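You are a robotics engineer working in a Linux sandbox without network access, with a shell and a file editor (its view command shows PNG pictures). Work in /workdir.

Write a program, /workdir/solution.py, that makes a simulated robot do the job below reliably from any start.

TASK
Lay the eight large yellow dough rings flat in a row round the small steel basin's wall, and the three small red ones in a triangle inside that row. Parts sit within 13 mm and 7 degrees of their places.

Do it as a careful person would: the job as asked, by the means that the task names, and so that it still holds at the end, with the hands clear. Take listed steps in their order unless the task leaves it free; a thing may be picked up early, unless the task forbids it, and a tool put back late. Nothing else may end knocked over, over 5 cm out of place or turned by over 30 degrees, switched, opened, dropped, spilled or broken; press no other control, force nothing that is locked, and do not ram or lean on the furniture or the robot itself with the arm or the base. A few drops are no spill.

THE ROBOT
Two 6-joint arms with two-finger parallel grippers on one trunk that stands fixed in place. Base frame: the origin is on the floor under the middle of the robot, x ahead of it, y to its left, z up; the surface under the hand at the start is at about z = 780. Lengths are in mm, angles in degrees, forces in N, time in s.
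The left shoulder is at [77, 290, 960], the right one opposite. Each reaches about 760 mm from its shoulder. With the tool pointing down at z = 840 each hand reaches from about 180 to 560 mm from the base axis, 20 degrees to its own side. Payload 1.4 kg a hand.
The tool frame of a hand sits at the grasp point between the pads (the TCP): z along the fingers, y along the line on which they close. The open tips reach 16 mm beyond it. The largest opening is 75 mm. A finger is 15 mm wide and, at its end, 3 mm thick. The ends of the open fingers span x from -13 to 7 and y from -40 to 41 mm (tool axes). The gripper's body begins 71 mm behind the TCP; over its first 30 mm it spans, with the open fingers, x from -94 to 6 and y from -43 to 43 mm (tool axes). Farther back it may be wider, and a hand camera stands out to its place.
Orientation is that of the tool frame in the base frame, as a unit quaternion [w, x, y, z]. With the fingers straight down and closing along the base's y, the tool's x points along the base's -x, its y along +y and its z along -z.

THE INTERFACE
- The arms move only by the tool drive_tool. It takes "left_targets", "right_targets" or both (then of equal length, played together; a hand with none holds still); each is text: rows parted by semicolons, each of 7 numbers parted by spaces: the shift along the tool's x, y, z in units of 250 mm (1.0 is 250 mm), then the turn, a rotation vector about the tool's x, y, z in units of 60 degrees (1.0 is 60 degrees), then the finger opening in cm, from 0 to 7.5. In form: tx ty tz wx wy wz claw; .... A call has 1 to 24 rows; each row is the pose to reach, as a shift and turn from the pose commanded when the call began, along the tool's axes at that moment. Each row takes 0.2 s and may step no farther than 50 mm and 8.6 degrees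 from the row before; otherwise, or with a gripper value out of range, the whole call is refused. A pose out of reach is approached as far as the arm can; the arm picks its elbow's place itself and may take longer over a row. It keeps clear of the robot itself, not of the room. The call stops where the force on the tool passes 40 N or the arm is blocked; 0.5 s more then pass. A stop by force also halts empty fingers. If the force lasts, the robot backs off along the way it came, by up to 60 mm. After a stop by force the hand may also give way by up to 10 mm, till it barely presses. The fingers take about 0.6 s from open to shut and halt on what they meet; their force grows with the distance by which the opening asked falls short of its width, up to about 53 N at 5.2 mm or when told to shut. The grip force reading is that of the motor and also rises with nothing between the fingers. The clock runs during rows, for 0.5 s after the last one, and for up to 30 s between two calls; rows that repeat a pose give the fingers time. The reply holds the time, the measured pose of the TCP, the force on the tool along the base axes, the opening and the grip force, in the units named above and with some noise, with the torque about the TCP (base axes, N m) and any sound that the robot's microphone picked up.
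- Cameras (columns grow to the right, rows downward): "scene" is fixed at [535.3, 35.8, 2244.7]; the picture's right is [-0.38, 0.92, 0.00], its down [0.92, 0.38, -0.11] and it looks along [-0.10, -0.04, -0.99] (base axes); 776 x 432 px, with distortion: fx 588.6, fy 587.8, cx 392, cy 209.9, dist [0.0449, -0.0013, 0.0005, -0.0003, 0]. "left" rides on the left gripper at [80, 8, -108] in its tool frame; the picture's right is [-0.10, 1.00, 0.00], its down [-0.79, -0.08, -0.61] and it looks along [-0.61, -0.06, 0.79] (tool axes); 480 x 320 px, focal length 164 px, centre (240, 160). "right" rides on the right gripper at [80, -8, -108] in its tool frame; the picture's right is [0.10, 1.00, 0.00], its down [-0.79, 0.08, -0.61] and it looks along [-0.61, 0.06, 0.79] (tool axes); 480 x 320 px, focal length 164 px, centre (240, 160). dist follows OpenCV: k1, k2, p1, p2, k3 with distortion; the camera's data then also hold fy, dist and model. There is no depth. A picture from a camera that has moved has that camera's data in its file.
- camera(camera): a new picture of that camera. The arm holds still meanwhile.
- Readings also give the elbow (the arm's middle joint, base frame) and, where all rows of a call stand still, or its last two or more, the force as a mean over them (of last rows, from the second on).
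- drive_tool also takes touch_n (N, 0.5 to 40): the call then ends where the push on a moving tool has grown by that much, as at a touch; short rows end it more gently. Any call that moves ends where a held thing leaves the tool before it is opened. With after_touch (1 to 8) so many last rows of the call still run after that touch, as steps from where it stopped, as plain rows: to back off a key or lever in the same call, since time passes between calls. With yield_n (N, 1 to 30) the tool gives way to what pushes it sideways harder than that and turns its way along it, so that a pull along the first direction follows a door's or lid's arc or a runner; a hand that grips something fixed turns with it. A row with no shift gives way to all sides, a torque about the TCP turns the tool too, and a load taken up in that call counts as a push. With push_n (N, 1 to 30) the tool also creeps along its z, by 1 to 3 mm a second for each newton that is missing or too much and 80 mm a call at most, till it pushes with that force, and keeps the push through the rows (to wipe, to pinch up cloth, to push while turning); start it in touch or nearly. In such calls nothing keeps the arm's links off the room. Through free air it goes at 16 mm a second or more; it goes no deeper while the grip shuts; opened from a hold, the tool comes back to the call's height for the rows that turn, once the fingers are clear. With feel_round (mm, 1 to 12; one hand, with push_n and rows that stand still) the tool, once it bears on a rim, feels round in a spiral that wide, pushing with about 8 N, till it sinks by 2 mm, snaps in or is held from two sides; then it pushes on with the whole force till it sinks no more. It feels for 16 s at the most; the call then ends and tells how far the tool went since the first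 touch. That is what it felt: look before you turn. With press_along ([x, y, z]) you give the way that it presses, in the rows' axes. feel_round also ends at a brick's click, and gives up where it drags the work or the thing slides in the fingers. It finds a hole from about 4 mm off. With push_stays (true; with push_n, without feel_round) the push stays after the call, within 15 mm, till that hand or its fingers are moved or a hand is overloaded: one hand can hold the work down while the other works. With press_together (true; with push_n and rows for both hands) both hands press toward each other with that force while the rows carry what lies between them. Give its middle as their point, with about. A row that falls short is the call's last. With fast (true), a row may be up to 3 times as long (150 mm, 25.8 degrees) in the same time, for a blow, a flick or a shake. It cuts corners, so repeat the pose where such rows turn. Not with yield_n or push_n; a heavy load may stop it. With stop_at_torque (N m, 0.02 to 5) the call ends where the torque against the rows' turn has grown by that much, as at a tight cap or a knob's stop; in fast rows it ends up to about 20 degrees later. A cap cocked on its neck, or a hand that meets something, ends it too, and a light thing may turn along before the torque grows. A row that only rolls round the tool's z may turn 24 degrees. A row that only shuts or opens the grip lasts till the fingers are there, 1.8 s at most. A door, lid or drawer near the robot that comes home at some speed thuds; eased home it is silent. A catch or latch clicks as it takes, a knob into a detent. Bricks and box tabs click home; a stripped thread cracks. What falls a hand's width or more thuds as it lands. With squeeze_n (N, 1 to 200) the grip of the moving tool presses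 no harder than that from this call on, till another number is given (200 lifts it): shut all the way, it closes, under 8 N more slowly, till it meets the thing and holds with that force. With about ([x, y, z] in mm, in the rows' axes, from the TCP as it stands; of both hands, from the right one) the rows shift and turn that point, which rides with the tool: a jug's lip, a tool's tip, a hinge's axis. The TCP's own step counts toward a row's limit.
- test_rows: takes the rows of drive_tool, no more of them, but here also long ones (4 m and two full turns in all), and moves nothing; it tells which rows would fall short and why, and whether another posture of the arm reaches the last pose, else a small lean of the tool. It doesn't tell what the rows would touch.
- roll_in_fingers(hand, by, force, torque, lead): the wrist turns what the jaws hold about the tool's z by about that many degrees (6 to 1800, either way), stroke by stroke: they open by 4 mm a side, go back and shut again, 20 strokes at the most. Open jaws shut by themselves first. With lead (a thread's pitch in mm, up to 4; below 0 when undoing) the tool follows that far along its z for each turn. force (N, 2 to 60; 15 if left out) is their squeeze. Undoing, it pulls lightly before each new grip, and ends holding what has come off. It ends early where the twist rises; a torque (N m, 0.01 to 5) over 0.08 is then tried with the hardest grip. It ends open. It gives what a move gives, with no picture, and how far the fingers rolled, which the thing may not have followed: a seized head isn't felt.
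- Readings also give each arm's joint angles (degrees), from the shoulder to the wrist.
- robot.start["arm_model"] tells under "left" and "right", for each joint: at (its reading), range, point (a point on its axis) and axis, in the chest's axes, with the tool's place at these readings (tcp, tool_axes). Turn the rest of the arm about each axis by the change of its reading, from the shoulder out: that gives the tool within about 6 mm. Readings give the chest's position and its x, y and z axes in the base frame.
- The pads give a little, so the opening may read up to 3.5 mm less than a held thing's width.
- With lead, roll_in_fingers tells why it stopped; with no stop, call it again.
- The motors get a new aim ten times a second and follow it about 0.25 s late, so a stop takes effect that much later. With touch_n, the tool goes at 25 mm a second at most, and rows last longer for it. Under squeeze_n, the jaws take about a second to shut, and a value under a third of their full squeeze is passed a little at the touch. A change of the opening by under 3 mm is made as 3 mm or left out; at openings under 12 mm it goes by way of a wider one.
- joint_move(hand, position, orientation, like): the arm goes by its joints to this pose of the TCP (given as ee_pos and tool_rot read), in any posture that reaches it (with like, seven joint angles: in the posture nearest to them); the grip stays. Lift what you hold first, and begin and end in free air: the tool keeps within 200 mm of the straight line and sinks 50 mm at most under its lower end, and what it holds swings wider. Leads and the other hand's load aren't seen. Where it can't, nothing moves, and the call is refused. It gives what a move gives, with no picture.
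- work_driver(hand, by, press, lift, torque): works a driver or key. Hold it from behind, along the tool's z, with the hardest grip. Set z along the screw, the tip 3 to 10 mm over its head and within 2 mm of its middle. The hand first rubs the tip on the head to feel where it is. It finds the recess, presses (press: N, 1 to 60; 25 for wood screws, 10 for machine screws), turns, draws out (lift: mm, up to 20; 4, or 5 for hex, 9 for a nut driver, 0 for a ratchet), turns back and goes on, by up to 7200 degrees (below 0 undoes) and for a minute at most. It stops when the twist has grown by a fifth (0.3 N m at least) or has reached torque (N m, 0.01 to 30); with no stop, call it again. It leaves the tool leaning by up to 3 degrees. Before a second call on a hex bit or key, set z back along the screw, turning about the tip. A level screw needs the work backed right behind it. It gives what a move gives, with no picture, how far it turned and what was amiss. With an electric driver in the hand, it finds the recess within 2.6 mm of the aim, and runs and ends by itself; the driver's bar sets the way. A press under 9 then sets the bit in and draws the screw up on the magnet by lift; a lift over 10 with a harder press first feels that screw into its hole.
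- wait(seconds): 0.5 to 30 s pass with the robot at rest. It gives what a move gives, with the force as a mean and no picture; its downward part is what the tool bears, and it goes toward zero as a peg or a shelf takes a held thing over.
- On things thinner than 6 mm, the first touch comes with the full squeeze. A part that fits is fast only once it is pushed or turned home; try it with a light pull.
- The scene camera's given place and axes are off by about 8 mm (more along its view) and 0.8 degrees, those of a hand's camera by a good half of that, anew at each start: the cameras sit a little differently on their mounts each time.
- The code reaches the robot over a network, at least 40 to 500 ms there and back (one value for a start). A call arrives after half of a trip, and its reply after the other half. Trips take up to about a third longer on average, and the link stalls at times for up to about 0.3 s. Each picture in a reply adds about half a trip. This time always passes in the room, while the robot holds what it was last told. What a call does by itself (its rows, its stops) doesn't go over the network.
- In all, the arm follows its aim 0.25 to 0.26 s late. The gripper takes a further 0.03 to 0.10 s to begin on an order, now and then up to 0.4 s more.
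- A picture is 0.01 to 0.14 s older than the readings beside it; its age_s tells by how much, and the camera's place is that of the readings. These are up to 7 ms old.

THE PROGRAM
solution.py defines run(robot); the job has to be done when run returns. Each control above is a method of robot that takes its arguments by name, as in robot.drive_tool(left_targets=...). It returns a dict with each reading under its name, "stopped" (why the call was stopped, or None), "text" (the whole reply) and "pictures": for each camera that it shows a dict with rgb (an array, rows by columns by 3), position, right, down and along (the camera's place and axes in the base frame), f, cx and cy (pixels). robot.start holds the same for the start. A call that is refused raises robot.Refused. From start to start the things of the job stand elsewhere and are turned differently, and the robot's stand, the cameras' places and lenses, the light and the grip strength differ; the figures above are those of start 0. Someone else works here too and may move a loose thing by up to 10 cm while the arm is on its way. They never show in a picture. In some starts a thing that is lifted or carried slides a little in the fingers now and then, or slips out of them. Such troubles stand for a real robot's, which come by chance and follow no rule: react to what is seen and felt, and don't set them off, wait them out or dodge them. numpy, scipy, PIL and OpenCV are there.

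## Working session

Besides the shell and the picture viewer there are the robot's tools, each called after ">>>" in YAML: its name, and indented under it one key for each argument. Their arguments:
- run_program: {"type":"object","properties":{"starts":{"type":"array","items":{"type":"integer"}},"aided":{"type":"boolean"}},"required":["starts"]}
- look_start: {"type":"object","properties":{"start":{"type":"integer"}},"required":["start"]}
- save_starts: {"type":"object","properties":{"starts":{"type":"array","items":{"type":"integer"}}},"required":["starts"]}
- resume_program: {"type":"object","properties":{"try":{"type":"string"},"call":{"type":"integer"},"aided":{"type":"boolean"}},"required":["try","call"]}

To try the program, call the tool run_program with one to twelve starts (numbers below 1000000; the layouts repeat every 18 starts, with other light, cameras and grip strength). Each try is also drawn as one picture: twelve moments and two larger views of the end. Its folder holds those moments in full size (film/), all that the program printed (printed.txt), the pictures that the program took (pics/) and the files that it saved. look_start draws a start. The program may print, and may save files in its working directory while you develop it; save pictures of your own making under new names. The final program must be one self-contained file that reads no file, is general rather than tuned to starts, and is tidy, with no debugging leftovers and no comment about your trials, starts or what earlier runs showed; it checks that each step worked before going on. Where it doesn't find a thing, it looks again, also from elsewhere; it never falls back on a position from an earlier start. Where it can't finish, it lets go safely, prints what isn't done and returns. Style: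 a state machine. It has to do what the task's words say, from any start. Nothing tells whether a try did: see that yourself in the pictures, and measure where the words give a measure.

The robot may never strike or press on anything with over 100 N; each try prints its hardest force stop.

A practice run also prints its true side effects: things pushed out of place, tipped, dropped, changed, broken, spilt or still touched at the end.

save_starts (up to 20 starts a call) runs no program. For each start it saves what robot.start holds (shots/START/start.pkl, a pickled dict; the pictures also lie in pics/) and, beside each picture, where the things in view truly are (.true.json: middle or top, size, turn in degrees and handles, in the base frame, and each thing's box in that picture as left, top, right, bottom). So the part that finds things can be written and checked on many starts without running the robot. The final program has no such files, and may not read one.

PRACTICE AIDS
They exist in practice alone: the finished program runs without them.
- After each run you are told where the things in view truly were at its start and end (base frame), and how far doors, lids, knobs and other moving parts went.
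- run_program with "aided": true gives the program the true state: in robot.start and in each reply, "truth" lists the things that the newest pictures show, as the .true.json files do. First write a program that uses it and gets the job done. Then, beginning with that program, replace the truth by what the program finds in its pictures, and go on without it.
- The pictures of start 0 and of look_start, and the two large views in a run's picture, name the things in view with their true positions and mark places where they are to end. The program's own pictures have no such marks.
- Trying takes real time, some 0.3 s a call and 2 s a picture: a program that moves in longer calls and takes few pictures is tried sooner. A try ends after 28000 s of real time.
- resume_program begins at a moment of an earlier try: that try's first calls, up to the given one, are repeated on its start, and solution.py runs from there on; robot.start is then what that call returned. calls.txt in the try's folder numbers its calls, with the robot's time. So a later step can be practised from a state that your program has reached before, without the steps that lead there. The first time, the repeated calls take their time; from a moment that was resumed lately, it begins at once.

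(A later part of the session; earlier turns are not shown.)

```bash
cd /workdir; cat dev/p1_vision.py
```

```text
# ---------------------------------------------------------------------------- pictures

class View:
    """A picture with its camera's pose and the colour maps that the fits work on."""

    def __init__(self, picture):
        self.position = np.array(picture["position"], float)
        axes = np.array([picture["right"], picture["down"], picture["along"]], float).T
        self.axes = Rotation.from_matrix(axes).as_matrix()
        self.focal = np.array([picture["f"], picture.get("fy", picture["f"])])
        self.middle = np.array([picture["cx"], picture["cy"]]) - 0.5
        self.lens = np.array(picture.get("dist", np.zeros(5)), float)
        self.rgb = cv2.GaussianBlur(picture["rgb"].astype(np.float32), (0, 0), 0.7)
        r, g, b = self.rgb.transpose(2, 0, 1)
        self.yellowness = (g - b) / (g + 25)
        self.redness = (r - g) / (r + g + 25)
        cloth = (self.yellowness > 0.27) & (abs(self.redness) < 0.09) & (g > 60)
        self.cloth, self.cloth_chroma = 0.41, 85.0
        if cloth.sum() > 2000:
            self.cloth, self.cloth_chroma = np.median(self.yellowness[cloth]), np.median((g - b)[cloth])
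        not_red = np.clip((0.26 - self.redness) / 0.08, 0, 1)
        self.maps = {                         # each runs from 0 off the thing to 1 on it
            "yellow": np.clip((self.yellowness - self.cloth - 0.03) / 0.16, 0, 1) * not_red,
            "red": np.clip((self.redness - 0.26) / 0.2, 0, 1),
            "steel": np.clip((self.cloth - 0.06 - self.yellowness) / (self.cloth - 0.12), 0, 1),
        }

    def project(self, points):
        local = (points - self.position) @ self.axes
        u = local[..., :2] / np.maximum(local[..., 2:], 1.0)
        if self.lens.any():
            k1, k2, p1, p2, k3 = self.lens
            x, y = u[..., 0], u[..., 1]
            r2 = x * x + y * y
            k = 1 + r2 * (k1 + r2 * (k2 + r2 * k3))
            u = np.stack([x * k + 2 * p1 * x * y + p2 * (r2 + 2 * x * x),
                          y * k + 2 * p2 * x * y + p1 * (r2 + 2 * y * y)], -1)
        return u * self.focal + self.middle

    def pixels_per_mm(self, point):
        return self.focal[0] / max((point - self.position) @ self.axes[:, 2], 20.0)

    def sample(self, image, pixels):
        """Values of an image at pixels; NaN outside the picture and where it is hidden."""
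        return ndimage.map_coordinates(image, [pixels[..., 1], pixels[..., 0]], order=1, cval=np.nan)

    def hull(self, points, margin):
        """The pixels in the convex hull of these points, and within a margin round it."""
        mask = np.zeros(self.rgb.shape[:2], np.uint8)
        pixels = np.clip(self.project(points.reshape(-1, 3)), -5000, 5000)
        cv2.fillConvexPoly(mask, cv2.convexHull(np.int32(np.round(pixels))), 1)
        return cv2.dilate(mask, np.ones((2 * margin + 1,) * 2, np.uint8)) > 0

    def hide(self, points, margin=2):
        """Leave the hull of these points out of all fits."""
        hidden = self.hull(points, margin)
        for image in self.maps.values():
            image[hidden] = np.nan

    def allow_for_glare(self, rim):
        """Inside the basin, where glare makes them pale, tell the rings by any strong colour."""
        inside = self.hull(rim + (RIM_RADIUS - 8) * spokes(UP, 36), 0)
        r, g, b = self.rgb.transpose(2, 0, 1)
        for kind, chroma in (("yellow", g - b - np.maximum(r - g - 30, 0)), ("red", r - g)):
            strong = np.clip((chroma / self.cloth_chroma - 0.4) / 0.4, 0, 1)
            self.maps[kind] = np.maximum(self.maps[kind], inside * strong)

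    def unsquashed(self, centre, axis, ratio):
        """The view in which a thing that is squashed along an axis has its own shape again."""
        squash = np.eye(3) + (ratio - 1) * np.outer(axis, axis)
        view = copy(self)
        view.position, view.axes = centre + np.linalg.solve(squash, self.position - centre), squash @ self.axes
        return view


class Grid:
    """A level grid of cells on which pictures are seen from straight above."""
    CELL = 2.0

    def __init__(self, low, high):
        self.low = np.array(low[:2], float)
        x, y = (np.arange(a, b, self.CELL) for a, b in zip(low[:2], high[:2]))
        self.xy = np.stack(np.meshgrid(x, y, indexing="ij"), -1)

    def resample(self, view, image, z):
        points = np.dstack([self.xy, np.full(self.xy.shape[:2], z)])
        return view.sample(image, view.project(points))

    def band_mean(self, values, inner, outer):
        """Round each cell: the mean of the seen values in an annulus, and the share seen."""
        n = int(outer / self.CELL) + 1
        r = self.CELL * np.hypot(*np.mgrid[-n:n + 1, -n:n + 1])
        kernel = ((r >= inner) & (r <= outer)).astype(np.float32)
        total, seen = (cv2.filter2D(a.astype(np.float32), -1, kernel / kernel.sum(),
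                                    borderType=cv2.BORDER_CONSTANT)
                       for a in (np.nan_to_num(values), np.isfinite(values)))
        return total / np.maximum(seen, 0.05), seen

    def peaks(self, score, least, spacing):
        """The places of the local maxima, best first."""
        size = 2 * int(spacing / self.CELL) + 1
        top = (score >= ndimage.maximum_filter(score, size)) & (score > least)
        return self.xy[top][np.argsort(-score[top])]

    def look_up(self, values, points):
        cell = np.round((points[..., :2] - self.low) / self.CELL).astype(int)
        cell = np.clip(cell, 0, np.array(values.shape) - 1)
        return values[cell[..., 0], cell[..., 1]]


WORKSPACE = ((140.0, -740.0), (860.0, 760.0))


def outline(eye, centre, normal, radius, tube, count):
    """Points on a torus's outer, then inner outline, with their outward and lengthwise directions."""
    out = spokes(normal, count)
    strand, along = centre + radius * out, np.cross(normal, out)
    side = unit(np.cross(strand - eye, along)) * np.sign((eye - centre) @ normal)
    return (np.vstack([strand + tube * side, strand - tube * side]),
            np.vstack([side, -side]), np.vstack([along, along]), strand)


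def trace_edges(view, kind, centre, normal, reach):
    """Search up to reach pixels across a modelled outline for the edge in the picture.

    Returns the outline's points, the edge's offsets from them (pixels, outward), how a
    shift of each point changes its offset, which edges were found and which were in view.
    """
    shape = (RIM_RADIUS, RIM_TUBE, 120) if kind == "steel" else (RADIUS[kind], TUBE, 40)
    points, outward, along, strand = outline(view.position, centre, normal, *shape)
    rays = unit(points - view.position)
    if kind == "steel":
        visible = np.arange(len(points)) < len(strand)
    else:
        visible = norm(np.cross(rays[:, None], strand - view.position)).min(1) > TUBE - 0.4
    visible &= (points - view.position) @ view.axes[:, 2] > 25
    pixels = view.project(points)
    slopes = np.stack([(view.project(points + 0.1 * e) - pixels) / 0.1 for e in np.eye(3)], -1)
    tangent = unit(np.einsum("nij,nj->ni", slopes, along))
    across = np.column_stack([tangent[:, 1], -tangent[:, 0]])
    across *= np.sign(np.einsum("ni,nij,nj->n", across, slopes, outward))[:, None]

    steps = np.arange(-reach - 1.5, reach + 1.6, 0.5)
    profile = view.sample(view.maps[kind], pixels[:, None] + steps[:, None] * across[:, None])
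    visible &= np.isfinite(profile[:, abs(steps) < 1.6]).all(1)
    fall = np.nan_to_num(profile[:, :-4] - profile[:, 4:])
    steps = steps[2:-2]
    best = np.argmax((fall * (1 - 0.3 * (steps / reach) ** 2))[:, 1:-1], 1) + 1
    a, b, c = (fall[np.arange(len(fall)), best + i] for i in (-1, 0, 1))
    found = visible & (b > 0.25)
    offsets = steps[best] + np.clip(0.25 * (a - c) / np.minimum(a - 2 * b + c, -1e-3), -0.75, 0.75)
    return points, offsets, np.einsum("ni,nij->nj", across, slopes), found, visible


def fit_outline(kind, sightings, normal, spread, tilt_spread, capture=4.0):
    """Fit one normal, and a centre for each (view, centre) sighting, to the edges seen.

    spread (mm; along x, y, z) and tilt_spread tell how well the guess is known, capture
    how far off its outline may be.  Returns the centres, the normal, and for each
    sighting the share of the visible outline that fits and the share that is visible.
    """
    views = [view for view, _ in sightings]
    guess = np.array([centre for _, centre in sightings], float)
    centres, first_normal, count = guess.copy(), normal, len(views)
    swell = np.zeros(count)                   # blur makes an outline seem wider, in pixels
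    stiffness = np.r_[np.tile(np.r_[1 / np.asarray(spread, float), 2.0], count),
                      np.full(3, 1 / np.radians(tilt_spread))] ** 2
    for part in (1.0, 0.8, 0.6, 0.4, 0.3, 0.3, 0.3):
        error = np.r_[np.column_stack([guess - centres, -swell]).ravel(), np.cross(normal, first_normal)]
        matrix, pull = np.diag(stiffness), stiffness * error
        quality, seen = [], []
        for i, view in enumerate(views):
            scale = view.pixels_per_mm(centres[i])
            reach = max(1.5, np.ceil(2 * part * capture * scale) / 2)
            points, offsets, slopes, found, visible = trace_edges(view, kind, centres[i], normal, reach)
            misfit = offsets - swell[i]
            rows = np.zeros((len(points), len(pull)))
            rows[:, 4 * i:4 * i + 3], rows[:, 4 * i + 3] = slopes, 1.0
            rows[:, -3:] = np.cross(points - centres[i], slopes)
            weights = found / (1 + (misfit / (0.35 * reach)) ** 2)
            matrix += rows.T @ (rows * weights[:, None])
            pull += rows.T @ (misfit * weights)
            fits = found * np.exp(-(misfit / (0.6 + 0.4 * scale)) ** 2)
            quality.append(fits.sum() / max(visible.sum(), 1))
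            seen.append(visible.mean() * (2 if kind == "steel" else 1))
        step = np.linalg.solve(matrix, pull)
        centres += step[:-3].reshape(count, 4)[:, :3]
        swell += step[3:-3:4]
        normal = turn(step[-3:]) @ normal
    return centres, normal, quality, seen


def leanings(normal):
    """A normal and others that lean from it by up to 45 degrees."""
    leant = [np.cos(a) * normal + np.sin(a) * spokes(normal, n)
             for a, n in ((np.radians(15), 6), (np.radians(30), 10), (np.radians(45), 14))]
    return np.vstack([normal, *leant])


def likely_poses(view, kind, centre, normal, search):
    """Coarse search round a guess: the best few (centre, normal) with unlike normals."""
    steps = np.linspace(-search, search, 2 * int(search / 2.5) + 1)
    axes = spokes(normal, 4)[:2]
    shifts = np.stack(np.meshgrid(steps, steps), -1).reshape(-1, 2) @ axes
    moved = (view.project(centre + shifts) - view.project(centre))[:, None]
    poses = []
    for leant in leanings(normal):
        flanks, _, _, strand = outline(view.position, centre, leant, RADIUS[kind], TUBE + 4, 20)
        values = view.sample(view.maps[kind], view.project(np.vstack([strand, flanks])) + moved)
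        on, outside, inside = np.split(values, 3, axis=1)
        contrast = on - 0.4 * outside - 0.6 * inside
        score = np.nansum(contrast, 1) / np.maximum(np.isfinite(contrast).sum(1), 11)
        poses.append((score.max(), centre + shifts[np.argmax(score)], leant))
    poses.sort(key=lambda pose: -pose[0])
    chosen = []
    for score, place, leant in poses:
        if score > max(0.2, 0.7 * poses[0][0]) and all(angle_between(leant, n) > 25 for _, n in chosen):
            chosen.append((place, leant))
    return chosen[:3]


def locate_ring(view, guess, search, spread, tilt_spread=40.0):
    """The ring near a guess, fitted to this view and to the guess's earlier sightings, or None."""
    best, best_score = None, 0.0
    for centre, normal in likely_poses(view, guess.kind, guess.centre, guess.normal, search):
        sightings = [(view, centre)] + guess.sightings
        centres, normal, quality, seen = fit_outline(guess.kind, sightings, normal, spread, tilt_spread)
        score = np.mean(quality) - 0.002 * angle_between(normal, guess.normal)
        if quality[0] > 0.5 and seen[0] > 0.35 and score > best_score:
            fitted = [(v, c) for (v, _), c in zip(sightings, centres)]
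            best, best_score = Ring(guess.kind, centres[0], normal, quality[0], fitted), score
    return best


def find_rings(view, grid, resting, spread, tilt_spread):
    """All rings on a part of the table, the surest first; resting(kind, point) tells how one would lie."""
    rings = []
    for kind, radius in RADIUS.items():
        values = grid.resample(view, view.maps[kind], TABLE_Z + 12)
        on, seen = grid.band_mean(values, radius - 4, radius + 4)
        hole, _ = grid.band_mean(values, 0, radius - 8)
        labels, count = ndimage.label(values > 0.5)
        blobs = [grid.xy[labels == label] for label in range(1, count + 1)]
        blobs = [cells for cells in blobs if 0.3 < len(cells) * grid.CELL ** 2 / (4 * np.pi * radius * TUBE) < 1.8]
        found = []
        for seed in [*grid.peaks((on - hole) * (seen > 0.4), 0.25, 12), *(cells.mean(0) for cells in blobs)]:
            guess = resting(kind, seed)
            if all(apart(guess.centre, ring.centre) > 10 for ring in found):
                found += filter(None, [locate_ring(view, guess, 7.5, spread, tilt_spread)])
        for cells in blobs:                   # from afar, a leaning ring may show no hole
            guess = resting(kind, cells.mean(0))
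            if (view.pixels_per_mm(guess.centre) * (radius - TUBE) < 5
                    and abs(norm(cells - cells.mean(0)).max() - radius - TUBE) < 5):
                found.append(guess)
        for ring in sorted(found, key=lambda ring: -ring.quality):
            if all(other.kind != kind or apart(ring.centre, other.centre) > 10 for other in rings):
                rings.append(ring)
    return rings


def locate_basin(view, guess, capture, spread):
    """The middle of the basin's rim near a guess, or None."""
    centres, _, quality, seen = fit_outline("steel", [(view, guess)], UP, spread, 0.7, capture)
    return centres[0] if quality[0] > 0.45 and quality[0] * seen[0] > 0.1 else None


def find_basin(view, grid, spread):
    values = grid.resample(view, view.maps["steel"], RIM_Z)
    edge = RIM_RADIUS + RIM_TUBE
    wall, seen = grid.band_mean(values, edge - 9, edge - 2)
    around, _ = grid.band_mean(values, edge + 2, edge + 9)
    for seed in grid.peaks((wall - around) * (seen > 0.4), 0.35, 40)[:3]:
        centre = locate_basin(view, at_height(seed, RIM_Z), 8.0, spread)
        if centre is not None:
            return centre
    return None


def find_fingertip(view, bare, point):
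    """The direction to the fingertip near a point, or None; bare shows what is behind it."""
    left, top = np.round(view.project(point)).astype(int) - (20, 16)
    window = np.s_[top:top + 38, left:left + 41]
    front, back = (v.rgb[window][..., :2].mean(-1) for v in (view, bare))
    contrast = back - np.percentile(front[-8:], 15)
    cover = np.clip(((back - front) / np.maximum(contrast, 10) - 0.15) / 0.7, 0, 1)
    labels, _ = ndimage.label(cover > 0.5)
    if not labels[-12:].any():
        return None
    cover *= ndimage.binary_dilation(labels == np.bincount(labels[-12:].ravel())[1:].argmax() + 1, iterations=3)
    width = cover.sum(1)
    row = int(np.argmax(width >= 1.8))        # half the width of the blunt end, whatever the blur
    if not 3 <= row < 30:
        return None
    column = np.average(np.arange(41), weights=cover[row - 1:row + 2].sum(0))
    if contrast[row - 3:row + 5, max(int(column) - 4, 0):int(column) + 6].min() < 25:
        return None
    pixel = (left + column, top + row - (width[row] - 1.8) / (width[row] - width[row - 1]))
    return unit(view.axes @ np.r_[(pixel - view.middle) / view.focal, 1])
```

```bash
cd /workdir; cat dev/p3_plan.py
```

```text
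# ---------------------------------------------------------------------------- the table

def opened(mask, size):
    """A mask without its parts that are narrower than so many cells."""
    return ndimage.binary_opening(mask, np.ones((size, size)))


def cells_of(mask):
    return np.argwhere(mask)[:, ::-1].astype(np.int32)


class Table:
    """What a scene picture shows: the basin, the boards, the rings and any other things."""

    def __init__(self, view, basin):
        self.basin = basin                    # the middle of its rim
        self.phase = dict.fromkeys(COUNT, 0.0)            # how the row and the triangle are turned
        grid = self.grid = Grid(*WORKSPACE)
        yellowness, redness, light = (np.nan_to_num(grid.resample(view, image, BOARD_Z))
                                      for image in (view.yellowness, view.redness, view.rgb[..., 1]))
        cloth = (yellowness > view.cloth - 0.13) & (abs(redness) < 0.1)
        redness -= np.median(redness[cloth])
        cloth &= (redness > -0.03) | (light > 0.8 * np.median(light[cloth]))
        top = np.zeros(cloth.shape, np.uint8)
        cv2.fillConvexPoly(top, cv2.convexHull(cells_of(opened(cloth, 7))), 1)
        covered = (top == 1) & ~cloth & (apart(grid.xy, basin[:2]) > RIM_RADIUS + 10) & (redness < 0.3)

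        wood = opened(covered & (redness > 0.04) & (yellowness < view.cloth - 0.1), 4)
        grain = ndimage.gaussian_gradient_magnitude(light, 1) / (light + 1)
        labels, count = ndimage.label(wood)
        boards = np.zeros(wood.shape, np.uint8)
        for label in range(1, count + 1):
            part = labels == label
            box = cv2.minAreaRect(cells_of(part))
            plain = np.median(grain[part]) < 0.032
            if plain and min(box[1]) * grid.CELL > 60 and part.sum() > 0.45 * np.prod(box[1]):
                cv2.fillConvexPoly(boards, np.int32(np.round(16 * cv2.boxPoints(box))), 1, shift=4)
        outside, inside = (ndimage.distance_transform_edt(boards == value) for value in (0, 1))
        self.off_board = ndimage.gaussian_filter((outside - inside) * grid.CELL, 1.5)
        others = opened(covered & (self.off_board > 8), 15) | (light == 0)      # or what is out of sight
        self.others = ndimage.binary_dilation(others, iterations=12)

        self.rings = []
        view.allow_for_glare(basin)
        for ring in find_rings(view, grid, self.resting, (30, 30, 1.5), 6.0):
            if self.lacks(ring.kind):
                self.rings.append(self.resting(ring.kind, ring.centre))

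    def inherit(self, earlier):
        """Take over what was known of the rings that have not moved, or that this picture misses."""
        for old in earlier.rings:
            ring = self.ring_at(old.kind, old.centre, 18)
            if ring:
                ring.tries = max(ring.tries, old.tries)
                if old.examined and apart(ring.centre, old.centre) < 8:
                    ring.centre[2], ring.normal = old.centre[2], old.normal
                    ring.examined, ring.faulty = True, old.faulty
            elif self.lacks(old.kind):
                self.rings.append(old)
        for kind, phase in earlier.phase.items():
            centres = [ring.centre for ring in self.rings if ring.kind == kind and self.holds(ring.centre)]
            self.phase[kind] = max([phase] + [bearing(centre - self.basin) for centre in centres], key=lambda turned:
                                   sum(apart(self.places(kind, turned), c).min() < TOLERANCE for c in centres))

    def take_in(self, seen):
        """Bring the rings up to date with those that a hand camera has seen."""
        for ring in seen:
            known = self.ring_at(ring.kind, ring.centre, 12)
            if known:
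                known.centre = at_height(ring.centre, known.centre[2])
            else:
                self.rings.append(self.resting(ring.kind, ring.centre))

    def ring_at(self, kind, point, within):
        return next((ring for ring in self.rings if ring.kind == kind and apart(ring.centre, point) < within), None)

    def lacks(self, kind):
        return sum(ring.kind == kind for ring in self.rings) < COUNT[kind]

    def holds(self, point):
        """Whether a point lies over the basin."""
        return apart(point, self.basin) < RIM_RADIUS

    def resting(self, kind, point):
        """A ring as it would lie at a point: flat, or leaning on a board's edge."""
        point = at_height(point, TABLE_Z + TUBE)
        beyond = self.grid.look_up(self.off_board, point)
        if self.holds(point):
            return Ring(kind, at_height(point, FLOOR_Z + TUBE))
        if beyond < 0:
            return Ring(kind, at_height(point, BOARD_Z + TUBE))
        if beyond > RADIUS[kind] + 2:
            return Ring(kind, point)
        around = spokes(UP, 12)
        away = unit(self.grid.look_up(self.off_board, point + 8 * around) @ around)
        lean = np.arctan2(BOARD_Z - TABLE_Z, RADIUS[kind] + beyond)
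        return Ring(kind, point + UP * RADIUS[kind] * np.sin(lean), UP * np.cos(lean) + away * np.sin(lean))

    def seat(self, ring, normal):
        """Set how a ring leans, and with that how high its middle lies."""
        by_edge = abs(self.grid.look_up(self.off_board, ring.centre)) < ring.width / 2 + 4
        propped = by_edge or self.gaps(ring.kind, ring.centre, ring).min() < 0
        if angle_between(normal, UP) < 10 or not propped:
            ring.normal, base = UP, self.height(ring.centre + 8 * spokes(UP, 4)).max()
        else:
            ring.normal, base = normal, self.height(ring.centre + ring.radius * unit(at_height(normal, 0)))
        ring.centre = at_height(ring.centre, base + TUBE + ring.radius * norm(ring.normal[:2]))
        ring.examined = True

    def height(self, points):
        """Of the floor, board or cloth under points."""
        outside = np.where(self.grid.look_up(self.off_board, points) < 3, BOARD_Z, TABLE_Z)
        return np.where(self.holds(points), FLOOR_Z, outside)

    def wall_distance(self, points):
        """From points to the basin's wall, taken in a section through its middle."""
        foot, top = np.array([FLOOR_RADIUS + RIM_TUBE, FLOOR_Z]), np.array([RIM_RADIUS, RIM_Z])
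        offset = np.stack([apart(points, self.basin), points[..., 2]], -1) - foot
        part = np.clip(offset @ (top - foot) / np.sum((top - foot) ** 2), 0, 1)
        return norm(offset - part[..., None] * (top - foot)) - RIM_TUBE

    def places(self, kind, phase=None):
        """Where the rings of a kind belong."""
        angles = (self.phase[kind] if phase is None else phase) + 360 * np.arange(COUNT[kind]) / COUNT[kind]
        return at_height(self.basin, FLOOR_Z + TUBE) + PATTERN[kind] * heading(angles)

    def is_placed(self, ring):
        return not ring.faulty and apart(self.places(ring.kind), ring.centre).min() < TOLERANCE

    def free_places(self, kind):
        """The places that still want a ring, the farthest from the robot first."""
        placed = [ring for ring in self.rings if ring.kind == kind and self.is_placed(ring)]
        free = [place for place in self.places(kind) if all(apart(place, ring.centre) > TOLERANCE for ring in placed)]
        return sorted(free, key=lambda place: -norm(place[:2]))

    def gaps(self, kind, points, but=None):
        """For a ring at each point: its gap to the basin's wall (first) and to each other ring."""
        outer = RADIUS[kind] + TUBE
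        wall = np.where(self.holds(points), FLOOR_RADIUS - outer - apart(points, self.basin), 50.0)
        return np.array([wall] + [apart(points, ring.centre) - outer - ring.radius - TUBE
                                  for ring in self.rings if ring is not but])

    def roomiest(self, kind, place, but=None):
        """The point near a place that leaves a ring room all round, and its least gap."""
        steps = np.arange(-6, 6.1, 0.5)
        shifts = corners((steps, steps, [0]))
        shifts = shifts[norm(shifts) <= 6]
        gaps = self.gaps(kind, place + shifts, but)
        best = np.argmin(excess(1 - gaps[0], 1) + excess(3 - gaps[1:], 1).sum(0) + excess(norm(shifts), 2))
        return place + shifts[best], gaps[:, best].min()

    def spare_spots(self, kind, but=None):
        """Points on the bare boards and in the basin where a ring can be laid aside."""
        cells = self.grid.xy[::12, ::12][self.off_board[::12, ::12] < -RADIUS[kind] - 8]
        spots = [at_height(cell, BOARD_Z + TUBE) for cell in cells]
        spots += [at_height(self.basin, FLOOR_Z + TUBE) + shift
                  for shift in np.vstack([np.zeros(3), 30 * spokes(UP, 6), 60 * spokes(UP, 12)])]
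        return [spot for spot in spots if self.gaps(kind, spot, but).min() > 8]


# ---------------------------------------------------------------------------- planning

DETOUR_COST = 6.0                             # of laying a ring down on the way
CLOSING, SLANT, _ = corners((np.arange(0, 360, 6), np.arange(-45, 46, 5), [0])).T
POSTURES = about(2, CLOSING) @ about(1, SLANT) @ DOWNWARD     # all with the fingertips level


@dataclass
class Grips:
    """Ways for a hand to hold a ring across its width; each field has one entry for each way."""
    rotation: np.ndarray
    position: np.ndarray
    normal: np.ndarray                        # the ring's normal in the tool frame
    cost: np.ndarray

    def __getitem__(self, index):
        return Grips(*(values[index] for values in vars(self).values()))

    def best(self, count):
        order = np.argsort(self.cost)[:count]
        return self[order[np.isfinite(self.cost[order])]]


def approach_opening(table, ring):
    return ring.width + (8 if table.holds(ring.centre) else 16)


def find_grips(arm, table, ring, picking, but, pinch_x=PINCH_X):
    """The ways to take a ring where it lies, or to lay one there; but is the ring that moves."""
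    rotation = turn(unit(np.cross(UP, ring.normal)) * np.radians(ring.tilt)) @ POSTURES
    opening = approach_opening(table, ring) if picking else GRIP[ring.kind] + 3

    # The fingers go as far past the middle of the strand as the surface under them lets them.
    ends = np.vstack([fingertips(opening), fingertips(GRIP[ring.kind])]) - (pinch_x, 0, TIP_Z)
    ends = ring.centre + ends @ rotation.swapaxes(1, 2)
    surface = np.maximum(table.height(ends), ring.centre[2] - TUBE if ring.tilt < 10 else TABLE_Z)
    depth = np.minimum((ends[..., 2] - surface).min(1) / np.maximum(-rotation[:, 2, 2], 0.1), 6.0)
    position = ring.centre - rotation[:, :, 0] * pinch_x - rotation[:, :, 2] * (TIP_Z - depth)[:, None]

    normal = ring.normal @ rotation
    cost = excess(angle_between(-rotation[:, :, 2], UP), 30)
    if picking:
        cost += excess(abs(SLANT), 35) + excess(4 - depth, 2)
        cost += excess(angle_between(normal, unit(arm.mount - FINGERTIP)) - 45, 14)
    cost[depth < (0.5 if picking else -3)] = np.inf
    above = position + (TRAVEL_Z + TUBE - ring.centre[2]) * UP
    cost += np.maximum(arm.strain(position, rotation), arm.strain(above, rotation))
    grips = Grips(rotation, position, normal, cost).best(600)

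    hand = np.vstack([finger(opening, -1).reshape(-1, 3), finger(opening, 1).reshape(-1, 3),
                      corners(BODY), corners(CAMERA), corners(WRIST)])
    points = grips.position[:, None] + hand @ grips.rotation.swapaxes(1, 2)
    tips, upper = points[:, hand[:, 2] > -10], points[:, hand[:, 2] < -10]
    clear = (upper[..., 2] - table.height(upper)).min(1)
    if apart(ring.centre, table.basin) < RIM_RADIUS + 150:
        clear = np.minimum(clear, table.wall_distance(points).min(1))
    for other in table.rings:
        if other is not but and apart(other.centre, ring.centre) < 100:
            clear = np.minimum(clear, other.distance(tips).min(1))
    over_others = table.grid.look_up(table.others, points[:, ::4]).sum(1)
    grips.cost += np.where(clear > 0, excess(7 - clear, 2.5), np.inf) + np.sqrt(4 * over_others)
    return grips.best(300)


def pair_up(picks, drops):
    """The cheapest pick for any of the drops, and that cost; a ring keeps its slant in the fingers."""
    if not len(picks.cost) or not len(drops.cost):
        return None, np.inf
    slant = np.degrees(np.arccos(np.clip(picks.normal @ drops.normal.T, -1, 1)))
    cost = picks.cost[:, None] + drops.cost + np.where(slant < 42, excess(slant, 12), np.inf)
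    best = np.argmin(cost.min(1))
    return picks[best], cost[best].min()


@dataclass
class Transfer:
    """A ring's way to a place."""
    arm: Arm
    ring: Ring
    place: np.ndarray
    grip: Grips
    cost: float


def cheapest(transfers):
    best = min(transfers, key=lambda transfer: transfer.cost, default=None)
    return best if best and np.isfinite(best.cost) else None


def plan_transfer(arms, table, rings, place):
    """The best transfer of one of these rings to a place, or to a spot on the way there; or None.

    With place None, the ring is only to be laid aside.
    """
    kind, moved = rings[0].kind, rings[0] if len(rings) == 1 else None
    picks = {(arm, ring): find_grips(arm, table, ring, True, ring) for arm in arms for ring in rings}

    def grips_at(point, picking):
        return {arm: find_grips(arm, table, Ring(kind, point), picking, moved) for arm in arms}

    def transfers_to(point, drops, extra):
        for (arm, ring), ways in picks.items():
            grip, cost = pair_up(ways, drops[arm])
            yield Transfer(arm, ring, point, grip, cost + extra + 2 * ring.tries * (moved is None))

    options = []
    if place is not None:
        drops = grips_at(place, False)
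        options = list(transfers_to(place, drops, 0.0))
        if cheapest(options) and cheapest(options).cost < DETOUR_COST + 1:
            return cheapest(options)
    spots = [spot for spot in table.spare_spots(kind, moved) if all(apart(spot, r.centre) > 20 for r in rings)]
    spots = [spot for spot in spots if place is not None or not table.holds(spot)]
    shared = sorted(spots, key=lambda spot: max(apart(spot, arm.kinematics.base) for arm in arms))[:6]
    for spot in shared + sorted(spots, key=lambda spot: apart(spot, rings[0].centre))[:3]:
        onward = 0.0
        if place is not None:
            onward = min(pair_up(ways, drops[arm])[1] for arm, ways in grips_at(spot, True).items())
        options += transfers_to(spot, grips_at(spot, False), onward + DETOUR_COST)
    return cheapest(options)


def plan_drop(arm, table, place):
    """The tool's axes for laying the held ring flat at a place, or None."""
    drops = find_grips(arm, table, Ring(arm.held.kind, place), False, None, arm.held.centre[0])
    drops.cost += excess(angle_between(drops.normal, arm.held.normal), 12)
    return next(iter(drops.best(1).rotation), None)


def viewpoint(arm, table, point, roll, distance=270.0):
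    """A pose from which the hand camera sees a point just beyond the fingers, or None."""
    pitch, yaw, turned = corners((np.arange(-40, 21, 5), np.arange(-30, 31, 10), roll + np.arange(-60, 61, 20))).T
    rotation = posture(bearing(point - arm.kinematics.base), pitch, yaw, turned)
    sight = arm.mount + distance * arm.mount_axes @ unit(np.array([0, -0.27, 1]))
    position = point - rotation @ sight
    slant = angle_between(rotation @ (arm.mount - sight), UP)
    cost = arm.strain(position, rotation) + excess(slant, 20) + excess(abs(turned - roll), 25) + excess(abs(yaw), 25)
    lowest = position[:, 2] + (rotation[:, 2] @ fingertips(75.0).T).min(1)
    cost[(lowest < TRAVEL_Z) | (apart(position, arm.kinematics.base) < 200)] = np.inf
    if table:
        hand = position[:, None] + np.vstack([corners(BODY), corners(CAMERA)]) @ rotation.swapaxes(1, 2)
        cost += table.grid.look_up(table.others, hand).sum(1)
    best = np.argmin(cost)
    return (position[best], rotation[best]) if np.isfinite(cost[best]) else None
```

```bash
cd /workdir; cat dev/p4_job.py; cat dev/p5_dbg.py
```

```text
# ---------------------------------------------------------------------------- the job

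State = Enum("State", "SURVEY CALIBRATE SEARCH DECIDE APPROACH GRASP CARRY LAY INSPECT RECOVER FINISH DONE")
MOST_VISITS = {State.SURVEY: 70, State.CARRY: 80, State.INSPECT: 70, State.RECOVER: 20}
MOST_TRIES = 8                                # for each ring
LOW = 15.0                                    # the last look is taken from so far above
RELEASE = 4.0                                 # the fingers open so much wider than a ring


def match(seen, known):
    """Pair the things that a hand camera shows with known ones, allowing for a common shift."""
    pairs = [(a, b) for a in seen for b in known if a.kind == b.kind and apart(a.centre, b.centre) < 90]
    if not pairs:
        return []
    shifts = np.array([b.centre - a.centre for a, b in pairs])
    agree = apart(shifts[:, None], shifts) < 15
    best = np.argmax(agree.sum(1) - norm(shifts) / 40)
    return [pair for pair, fits in zip(pairs, agree[best]) if fits]


class Job:
    """The state machine: each state is a method that returns the next state."""

    def __init__(self, robot):
        self.robot = robot
        self.arms = []
        self.arms += [Arm(robot, side, self.arms) for side in ("left", "right")]
        self.table = None
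        self.transfer = None                  # the one under way
        self.rotation = self.target = None    # how and where its ring is to be set down
        self.tried_places = []
        self.searched = set()
        self.calibrated = self.verified = False

    def run(self):
        state, visits = State.SURVEY, Counter()
        while state is not State.DONE:
            visits[state] += 1
            if visits[state] > MOST_VISITS.get(state, np.inf):
                state = State.FINISH
            dbg("==", state.name)  #DBG
            try:
                state = getattr(self, state.name.lower())()
            except (Stopped, self.robot.Refused) as reason:
                print(f"{state.name.lower()} was cut short: {reason}")
                state = State.RECOVER

    # Finding things

    def survey(self):
        """With both arms out of the way, see what lies where."""
        for arm in self.arms:
            arm.park()
            arm.refit()
        for _ in range(3):
            view = View(self.robot.camera(camera="scene")["pictures"]["scene"])
            basin = find_basin(view, Grid(*WORKSPACE), (30, 30, 1.5))
            if basin is not None:
                break
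        else:
            basin = self.seek_basin()
        if basin is None:
            print("The basin is nowhere to be seen.")
            self.table = None
            return State.FINISH
        table = Table(view, at_height(basin, RIM_Z))
        if self.table:
            table.inherit(self.table)
        self.table = table
        dbg_table(table)  #DBG
        return State.DECIDE if self.calibrated else State.CALIBRATE

    def sweep(self):
        """Hand camera pictures of all the table within reach, each with a grid for its middle."""
        for arm in self.arms:
            inward = -np.sign(arm.kinematics.base[1])
            for azimuth, radius in ((35, 380), (30, 560), (0, 540), (0, 350), (-25, 380)):
                point = at_height(arm.kinematics.base + radius * heading(inward * azimuth), TABLE_Z)
                pose = viewpoint(arm, self.table, point, 0.0)
                if pose:
                    arm.travel(*pose)
                    yield arm.look(), Grid(point - 200, point + 200)
            arm.park()

    def seek_basin(self):
        basins = (find_basin(view, grid, (30, 30, 5)) for view, grid in self.sweep())
        return next((basin for basin in basins if basin is not None), None)

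    def search(self):
        """Look with the hand cameras for rings that the scene camera doesn't show."""
        table = self.table
        for view, grid in self.sweep():
            for ring in find_rings(view, grid, table.resting, (30, 30, 8), 30.0):
                near = any(other.kind == ring.kind and apart(other.centre, ring.centre) < 15 for other in table.rings)
                if table.lacks(ring.kind) and not near:
                    table.seat(ring, ring.normal)
                    table.rings.append(replace(ring, sightings=[]))
            if not any(map(table.lacks, COUNT)):
                break
        return State.SURVEY

    def calibrate(self):
        """Learn how each arm's readings and camera sit in the scene camera's frame."""
        table = self.table
        known = table.rings + [Ring("steel", table.basin)]
        for arm in self.arms:
            own = [ring.centre for ring in table.rings if ring.centre[1] * arm.kinematics.base[1] > 0]
            middle = np.mean(own, 0) if own else at_height(arm.kinematics.base + (380, 0, 0), BOARD_Z)
            between = (middle + table.basin) / 2
            aims = (table.basin, 0), (middle, -60), (middle, 60), (between, 0), (between, -50), (between, 50)
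            for count, (point, roll) in enumerate(aims):
                pose = viewpoint(arm, table, point, roll)
                if not pose or (count >= 4 and arm.knows_fingertips()):
                    continue
                if arm.opening < 75.0:
                    arm.open(75.0, 75.0)
                arm.travel(*pose)
                view, grid = arm.look(), Grid(point - 230, point + 230)
                if not arm.knows_fingertips():
                    arm.sight_fingertips(view)
                seen = find_rings(view, grid, table.resting, (30, 30, 30), 15.0)
                rim = find_basin(view, grid, (30, 30, 30))
                pairs = match(seen + ([] if rim is None else [Ring("steel", rim)]), known)
                for a, b in pairs:
                    arm.note(view, a.centre, b.centre)
                arm.fit_mount()
                arm.refit()
                dbg(arm.side, "seen", len(seen), "rim", rim, "pairs", len(pairs), "tips", [len(r) for r in arm.tip_rays.values()], "mount", arm.mount - arm.given_mount, "offsets", arm.offsets, arm.shift)  #DBG
            arm.park()
        self.calibrated = True
        return State.SURVEY

    def look(self, arm):
        """A hand camera's picture, and the middle of the basin's rim if it is seen near its known place."""
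        view, basin, rim = arm.look(), self.table.basin, None
        if apart(view.position, basin) < 260:
            rim = locate_basin(view, basin, 10.0, (6, 6, 3))
        if rim is None or apart(rim, basin) > 18:
            return view, None
        view.allow_for_glare(rim)
        return view, rim

    # Choosing

    def decide(self):
        """Choose the next transfer: the yellow row first, and rings astray in the basin before others."""
        table = self.table
        for kind in COUNT:
            places = table.free_places(kind)
            loose = [ring for ring in table.rings
                     if ring.kind == kind and not table.is_placed(ring) and ring.tries < MOST_TRIES]
            strays = [ring for ring in loose if table.holds(ring.centre)]
            outside = [ring for ring in loose if ring not in strays]
            choices = [([ring], place) for ring in strays for place in places + [None]]
            choices += [(outside, place) for place in places if outside]
            for rings, place in choices:
                if place is None or table.roomiest(kind, place, rings[0])[1] > -3:
                    self.transfer = plan_transfer(self.arms, table, rings, place)
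                    if self.transfer:
                        dbg_transfer(self.transfer, place)  #DBG
                        return State.APPROACH
            if places and table.lacks(kind) and kind not in self.searched:
                self.searched.add(kind)
                return State.SEARCH
            if places and loose and self.make_room(kind, places[0]):
                return State.DECIDE
        self.transfer = None
        return State.FINISH if self.verified else State.INSPECT

    def make_room(self, kind, place):
        """Mark the placed ring that crowds a place most for laying anew; tells whether there is one."""
        gaps = self.table.gaps(kind, place)[1:]
        crowding = [(gap, ring) for gap, ring in zip(gaps, self.table.rings)
                    if gap < 0 and self.table.is_placed(ring) and ring.tries < MOST_TRIES]
        if crowding:
            ring = min(crowding, key=lambda entry: entry[0])[1]
            ring.faulty = ring.examined = True
        return bool(crowding)

    # Picking up

    def approach(self):
        """Hover over the ring and see how it lies; plan anew where that is not as was thought."""
        arm, ring = self.transfer.arm, self.transfer.ring
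        ring.tries += 1
        arm.open(approach_opening(self.table, ring))
        for _ in range(4):
            grip, normal, height = self.transfer.grip, ring.normal, ring.centre[2]
            arm.hover(grip.position, grip.rotation)
            view, _ = self.look(arm)
            seen = locate_ring(view, ring, 15.0, (10, 10, 5))
            dbg_seen("hover", arm, ring, seen)  #DBG
            if seen is None:
                self.table.rings.remove(ring)
                break
            self.table.seat(ring, seen.normal)
            arm.note(view, seen.centre, ring.centre)
            arm.anchor(view, seen.centre, ring.centre, 0.7)
            ring.sightings = [(view, ring.centre)] + seen.sightings[1:]
            if angle_between(normal, ring.normal) < 6 and abs(height - ring.centre[2]) < 2:
                return State.GRASP
            self.transfer = plan_transfer([arm], self.table, [ring], self.transfer.place)
            if not self.transfer:
                break
            dbg_transfer(self.transfer, None)  #DBG
        return State.SURVEY

    def grasp(self):
        """Lower the fingers on both sides of the ring, close them lightly and lift it."""
        arm, ring, grip = self.transfer.arm, self.transfer.ring, self.transfer.grip
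        low = grip.position - LOW * grip.rotation[:, 2]
        arm.step(low, grip.rotation)
        view, _ = self.look(arm)
        seen = locate_ring(view, ring, 7.5, (5, 5, 3), 8.0)
        dbg_seen("low", arm, ring, seen)  #DBG
        if seen:
            arm.anchor(view, seen.centre, ring.centre, 0.4)
            arm.mend(low, grip.rotation, 3.0)
            if ring.tilt < 10:
                short = arm.touch_down(grip.position, grip.rotation)
            else:
                short = arm.step(grip.position - UP, grip.rotation, touching=True)[2]
            dbg("  down %.1f" % short, (arm.pose()[0] - grip.position) @ grip.rotation)  #DBG
            if short < 7:                     # else a finger stands on something
                arm.take(ring.in_tool(grip.position, grip.rotation))
                self.table.rings.remove(ring)
                self.tried_places, self.verified = [], False
                arm.refit()
                arm.rise()
                if arm.check_held(self.look(arm)[0]):
                    return State.CARRY
                self.table.rings.append(replace(ring, examined=False))
        arm.let_go(approach_opening(self.table, ring))
        return State.SURVEY

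    # Setting down

    def carry(self):
        """Bring the ring over its place."""
        arm, place = self.transfer.arm, self.transfer.place
        self.rotation = plan_drop(arm, self.table, place)
        if self.rotation is not None:
            dbg_drop(arm, self.table, place, self.rotation)  #DBG
            arm.hover(arm.over(place, self.rotation, 0), self.rotation)
            if self.line_up():
                return State.LAY
        return self.divert()

    def line_up(self):
        """Look at the place and its neighbours, and choose the very point; tells whether all is well."""
        arm, place, table = self.transfer.arm, self.transfer.place, self.table
        view, rim = self.look(arm)
        if not arm.check_held(view):
            raise Stopped("the ring is no longer in the fingers")
        if table.holds(place):
            dbg("  rim", None if rim is None else rim - table.basin)  #DBG
            if rim is None:
                return False
            arm.note(view, rim, table.basin)
            arm.anchor(view, rim, table.basin, 0.7)
        seen = find_rings(view, Grid(place - 100, place + 100), table.resting, (6, 6, 1.5), 5.0)
        dbg_neighbours(table, seen)  #DBG
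        table.take_in(seen)
        self.target, gap = table.roomiest(arm.held.kind, place)
        dbg("  target", self.target - place, "gap %.1f" % gap)  #DBG
        return gap > -4

    def divert(self):
        """The place can't be used: head for a spare spot on a board instead."""
        transfer, table = self.transfer, self.table
        self.tried_places.append(transfer.place)
        spots = [spot for spot in table.spare_spots(transfer.ring.kind) if not table.holds(spot)
                 and all(apart(spot, tried) > 30 for tried in self.tried_places)]
        if not spots:
            self.put_back()
            return State.SURVEY
        transfer.place = min(spots, key=lambda spot: apart(spot, transfer.ring.centre))
        transfer.arm.refit()
        return State.CARRY

    def lay(self):
        """Lower the ring, look once more, set it down and let go."""
        arm, rotation = self.transfer.arm, self.rotation
        arm.step(arm.over(self.target, rotation, LOW), rotation)
        if not self.line_up():
            arm.rise()
            return self.divert()
        arm.mend(arm.over(self.target, rotation, LOW), rotation, 2.0)
        position = arm.over(self.target, rotation, 0)
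        position[2] = self.target[2] - TUBE - (fingertips(arm.opening) @ rotation[2]).min()
        short = arm.touch_down(position, rotation)
        dbg("  laid %.1f" % short, arm.pose()[0] - position)  #DBG
        self.table.rings.append(Ring(arm.held.kind, self.target, tries=self.transfer.ring.tries))
        arm.let_go(arm.held.width + RELEASE)
        return State.INSPECT if self.table.holds(self.target) else State.SURVEY

    def put_back(self):
        """Set the held ring down where it was taken from."""
        arm, grip = self.transfer.arm, self.transfer.grip
        arm.refit()
        arm.hover(grip.position, grip.rotation)
        arm.step(grip.position + 3 * UP, grip.rotation, touching=True)
        arm.let_go(arm.held.width + RELEASE)

    # Checking

    def basin_views(self, arm, point):
        """Looks at a point in the basin: from where the hand is, if it is there, then from two sides."""
        if not arm.parked:
            yield self.look(arm)
        for roll in (-60, 60):
            pose = viewpoint(arm, self.table, at_height(point, FLOOR_Z), roll, 235.0)
            if pose:
                arm.travel(*pose)
                yield self.look(arm)

    def inspect(self):
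        """Check that the ring just laid and its neighbours lie flat; at the end, that all do."""
        table = self.table
        if self.transfer:
            arm, middle, radius = self.transfer.arm, self.target, 30
        else:
            arm = min(self.arms, key=lambda arm: apart(arm.kinematics.base, table.basin))
            middle, radius, self.verified = table.basin, RIM_RADIUS, True
        rings = [ring for ring in table.rings if apart(ring.centre, middle) < radius]
        seen = {ring: replace(ring, sightings=[]) for ring in rings}
        for view, rim in self.basin_views(arm, middle):
            if rim is not None:
                arm.anchor(view, rim, table.basin, 0.7)
            for ring in rings:
                seen[ring] = locate_ring(view, seen[ring], 7.5, (5, 5, 3), 20.0) or seen[ring]
                dbg_inspect(table, ring, seen[ring])  #DBG
            if self.transfer and all(ring.sightings and ring.tilt < 5 for ring in seen.values()):
                break
        for ring in rings:
            if not seen[ring].sightings:
                table.rings.remove(ring)
            elif seen[ring].tilt > 6 and table.gaps(ring.kind, seen[ring].centre, ring).min() < 1:
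                ring.faulty = True
                table.seat(ring, seen[ring].normal)
        return State.SURVEY

    def recover(self):
        """After a stop: get clear, and go on with the ring if it is still in the fingers."""
        for arm in self.arms:
            if arm.held and arm.check_held(self.look(arm)[0]):
                arm.rise()
                return self.divert()
            if not arm.parked:
                arm.let_go(arm.held.width + RELEASE if arm.held else arm.opening)
        return State.SURVEY

    def finish(self):
        """Leave the hands empty and clear, and say what is not done."""
        for arm in self.arms:
            try:
                if arm.held:
                    self.put_back()
                arm.park()
            except (Stopped, self.robot.Refused) as reason:
                print(f"The {arm.side} hand could not be brought clear: {reason}")
        missing = {kind: len(self.table.free_places(kind)) if self.table else count for kind, count in COUNT.items()}
        for kind, count in missing.items():
            if count:
                print(f"Not done: {count} of the {COUNT[kind]} {kind} rings are not flat in their places.")
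        if not any(missing.values()):
            print("All rings lie in their places." if self.verified else "The last check was not made.")
        return State.DONE


def run(robot):
    Job(robot).run()


# ---- development wrapper
import pickle, time, traceback
np.set_printoptions(precision=1, suppress=True, linewidth=200)
LIMIT = 1500
_L = {"log": [], "truth": {}, "clock": 0.0, "f": None, "t0": time.time()}

def dbg(*a):
    if _L["f"] is None: _L["f"] = open("dbg.txt", "w")
    if a and a[0] == "==": a = a + ("t=%.0f call=%d" % (_L["clock"], len(_L["log"])),)
    print(*a, file=_L["f"], flush=True)

def _true(kind, point):
    """True ring nearest to a table-frame point; returns it with its centre in the table frame."""
    off = _L.get("off")
    c = [x for x in _L["truth"].get("last", []) if "dough ring" in x["name"] and kind in x["name"]]
    if off is None or not c: return None
    x = min(c, key=lambda x: apart(off(np.array(x["centre"])), point))
    return off(np.array(x["centre"])), x["tilt"]

def dbg_table(t):
    T = _L["truth"].get("last", [])
    s = ""
    b = [x for x in T if "small steel basin" in x["name"]]
    if b:
        b = np.array(b[0]["centre"]); d = at_height(t.basin - b, 0)
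        B = np.array([x["centre"] for x in T if "dough ring" in x["name"]]); A = np.array([r.centre for r in t.rings])
        if "off" not in _L:
            D = apart(A[:, None], B + d); j = D.argmin(1); ok = D.min(1) < 25
            za, zb = A[ok, 0] + 1j * A[ok, 1], B[j[ok], 0] + 1j * B[j[ok], 1]
            k = np.linalg.lstsq(np.c_[zb, np.ones(len(zb))], za, rcond=None)[0]
            _L["off"] = lambda p: np.array([(k[0] * (p[0] + 1j * p[1]) + k[1]).real, (k[0] * (p[0] + 1j * p[1]) + k[1]).imag, p[2]])
            dbg("  scene scale %.4f turn %.2f" % (abs(k[0]), np.angle(k[0], deg=True)))
        s = "basin err %s TRUE " % (t.basin - _L["off"](b))[:2] + " ".join("r%.1f/a%.0f/z%.1f/t%.0f" % (apart(c, b), bearing(c - b), c[2], x["tilt"]) for x in T if "dough ring" in x["name"] for c in [np.array(x["centre"])] if apart(c, b) < 119)
    dbg("  table", t.basin[:2], len(t.rings), "placed", sum(map(t.is_placed, t.rings)), "phase", {k: round(float(v)) for k, v in t.phase.items()}, s)
    dbg("   in basin", " ".join("r%.1f/a%.0f%s" % (apart(r.centre, t.basin), bearing(r.centre - t.basin), "F" * r.faulty) for r in t.rings if t.holds(r.centre)))

def dbg_transfer(t, place):
    a = t.arm; j = a.solve(t.grip.position, t.grip.rotation); w = (a.kinematics.gearing @ j + a.kinematics.zero)[3:]
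    dbg("  transfer", a.side, t.ring.kind, t.ring.centre, "tilt %.0f" % t.ring.tilt, "->", t.place, "" if place is None or place is t.place else "RELAY", "cost %.1f" % t.cost, "slant %.0f" % np.degrees(np.arcsin(t.grip.normal[0])), "wrist", w, "tries", t.ring.tries)

def dbg_drop(arm, t, place, R):
    j = arm.solve(arm.over(place, R, 0), R); w = (arm.kinematics.gearing @ j + arm.kinematics.zero)[3:]
    dbg("  drop wrist", w, "closing vs radial %.0f" % ((bearing(R[:, 1]) - bearing(place - t.basin) + 90) % 180 - 90), "back vs inward %.0f" % angle_between(unit(at_height(R[:, 0], 0)), unit(at_height(place - t.basin, 0))), "ring tilt %.0f" % arm.held.carried(np.zeros(3), R).tilt, "clear wall %.1f rings %.1f" % _clear(arm, t, place, R))

def _clear(arm, t, place, R):
    p = arm.over(place, R, 0); pts = p + np.vstack([finger(GRIP[arm.held.kind], s).reshape(-1, 3) for s in (-1, 1)]) @ R.T
    return t.wall_distance(pts).min(), min([r.distance(pts).min() for r in t.rings] + [99])

def dbg_seen(tag, arm, ring, seen):
    x = _true(ring.kind, ring.centre)
    dbg(" ", tag, "NONE" if seen is None else "d %s tilt %.0f dir %.0f q %.2f" % (seen.centre - ring.centre, seen.tilt, bearing(seen.normal), seen.quality), "guess tilt %.0f dir %.0f" % (ring.tilt, bearing(ring.normal)), "" if x is None else "true d %s tilt %.0f" % (x[0] - ring.centre, x[1]))

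def dbg_held(arm, g, seen):
    p, R = arm.pose(); h = seen.in_tool(p, R) if seen else None
    x = _true(g.kind, g.carried(p, R).centre)
    dbg("  held", g.centre, np.degrees(np.arcsin(g.normal[:2])), "->", "NONE" if h is None else "d %s %s q %.2f" % (h.centre - g.centre, np.degrees(np.arcsin(h.normal[:2]) - np.arcsin(g.normal[:2])), seen.quality), "sq %.1f w %.1f" % (arm.squeeze, arm.width), "exp tilt %.0f" % g.carried(p, R).tilt, "" if x is None else "true d %s tilt %.0f" % ((x[0] - p) @ R - g.centre, x[1]))

def dbg_neighbours(t, seen):
    out = []
    for r in seen:
        x = _true(r.kind, r.centre); k = t.ring_at(r.kind, r.centre, 12)
        out.append("%s%s q%.1f" % ("NEW" if k is None else "", r.centre - (x[0] if x else k.centre if k else 0), r.quality))
    if out: dbg("  near", *out)

def dbg_inspect(t, ring, seen):
    x = _true(ring.kind, ring.centre); R = _L.get("job").rotation
    dbg("  inspect", ring.kind, "n", len(seen.sightings), "d", seen.centre - ring.centre, "tilt %.1f q %.2f gap %.1f" % (seen.tilt, seen.quality, t.gaps(ring.kind, seen.centre, ring).min()), "" if x is None else "true d %s (tool %s) tilt %.1f" % (x[0] - ring.centre, (x[0] - ring.centre) @ R, x[1]))

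class _Spy:
    def __init__(self, robot):
        self._r, self.start, self.Refused = robot, robot.start, robot.Refused
    def __getattr__(self, name):
        def call(**kw):
            r = getattr(self._r, name)(**kw)
            _L["clock"] = r.get("clock", _L["clock"])
            if r.get("truth"):
                T = r["truth"]; _L["truth"]["last"] = T.get("things", T) if isinstance(T, dict) else T
            _L["log"].append((name, kw, r))
            if name == "drive_tool" and len(_L["log"]) > 1:
                for sd in ("left", "right"):
                    t = kw.get(sd + "_targets")
                    if t and t.count(";") < 1 and float(t.split()[-1]) < 5.2 and "job" in _L and _L["job"].calibrated:
                        dbg("    stroke %.2f -> %.1f / %.1f" % (10 * float(t.split()[-1]), r[sd + "_gripper_width"], r[sd + "_gripper_force"]))
            if _L["clock"] > LIMIT: raise KeyError("dev limit")
            if r.get("stopped"): dbg("  STOPPED", name, r["stopped"])
            return r
        return call

def run(robot):
    try:
        _L["job"] = Job(_Spy(robot)); _L["job"].run()
    except Exception:
        dbg(traceback.format_exc()); print(traceback.format_exc()[-300:])
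    finally:
        print("clock %.0f calls %d real %.0f" % (_L["clock"], len(_L["log"]), time.time() - _L["t0"]))
        pickle.dump((robot.start, _L["log"]), open("log.pkl", "wb"))
```

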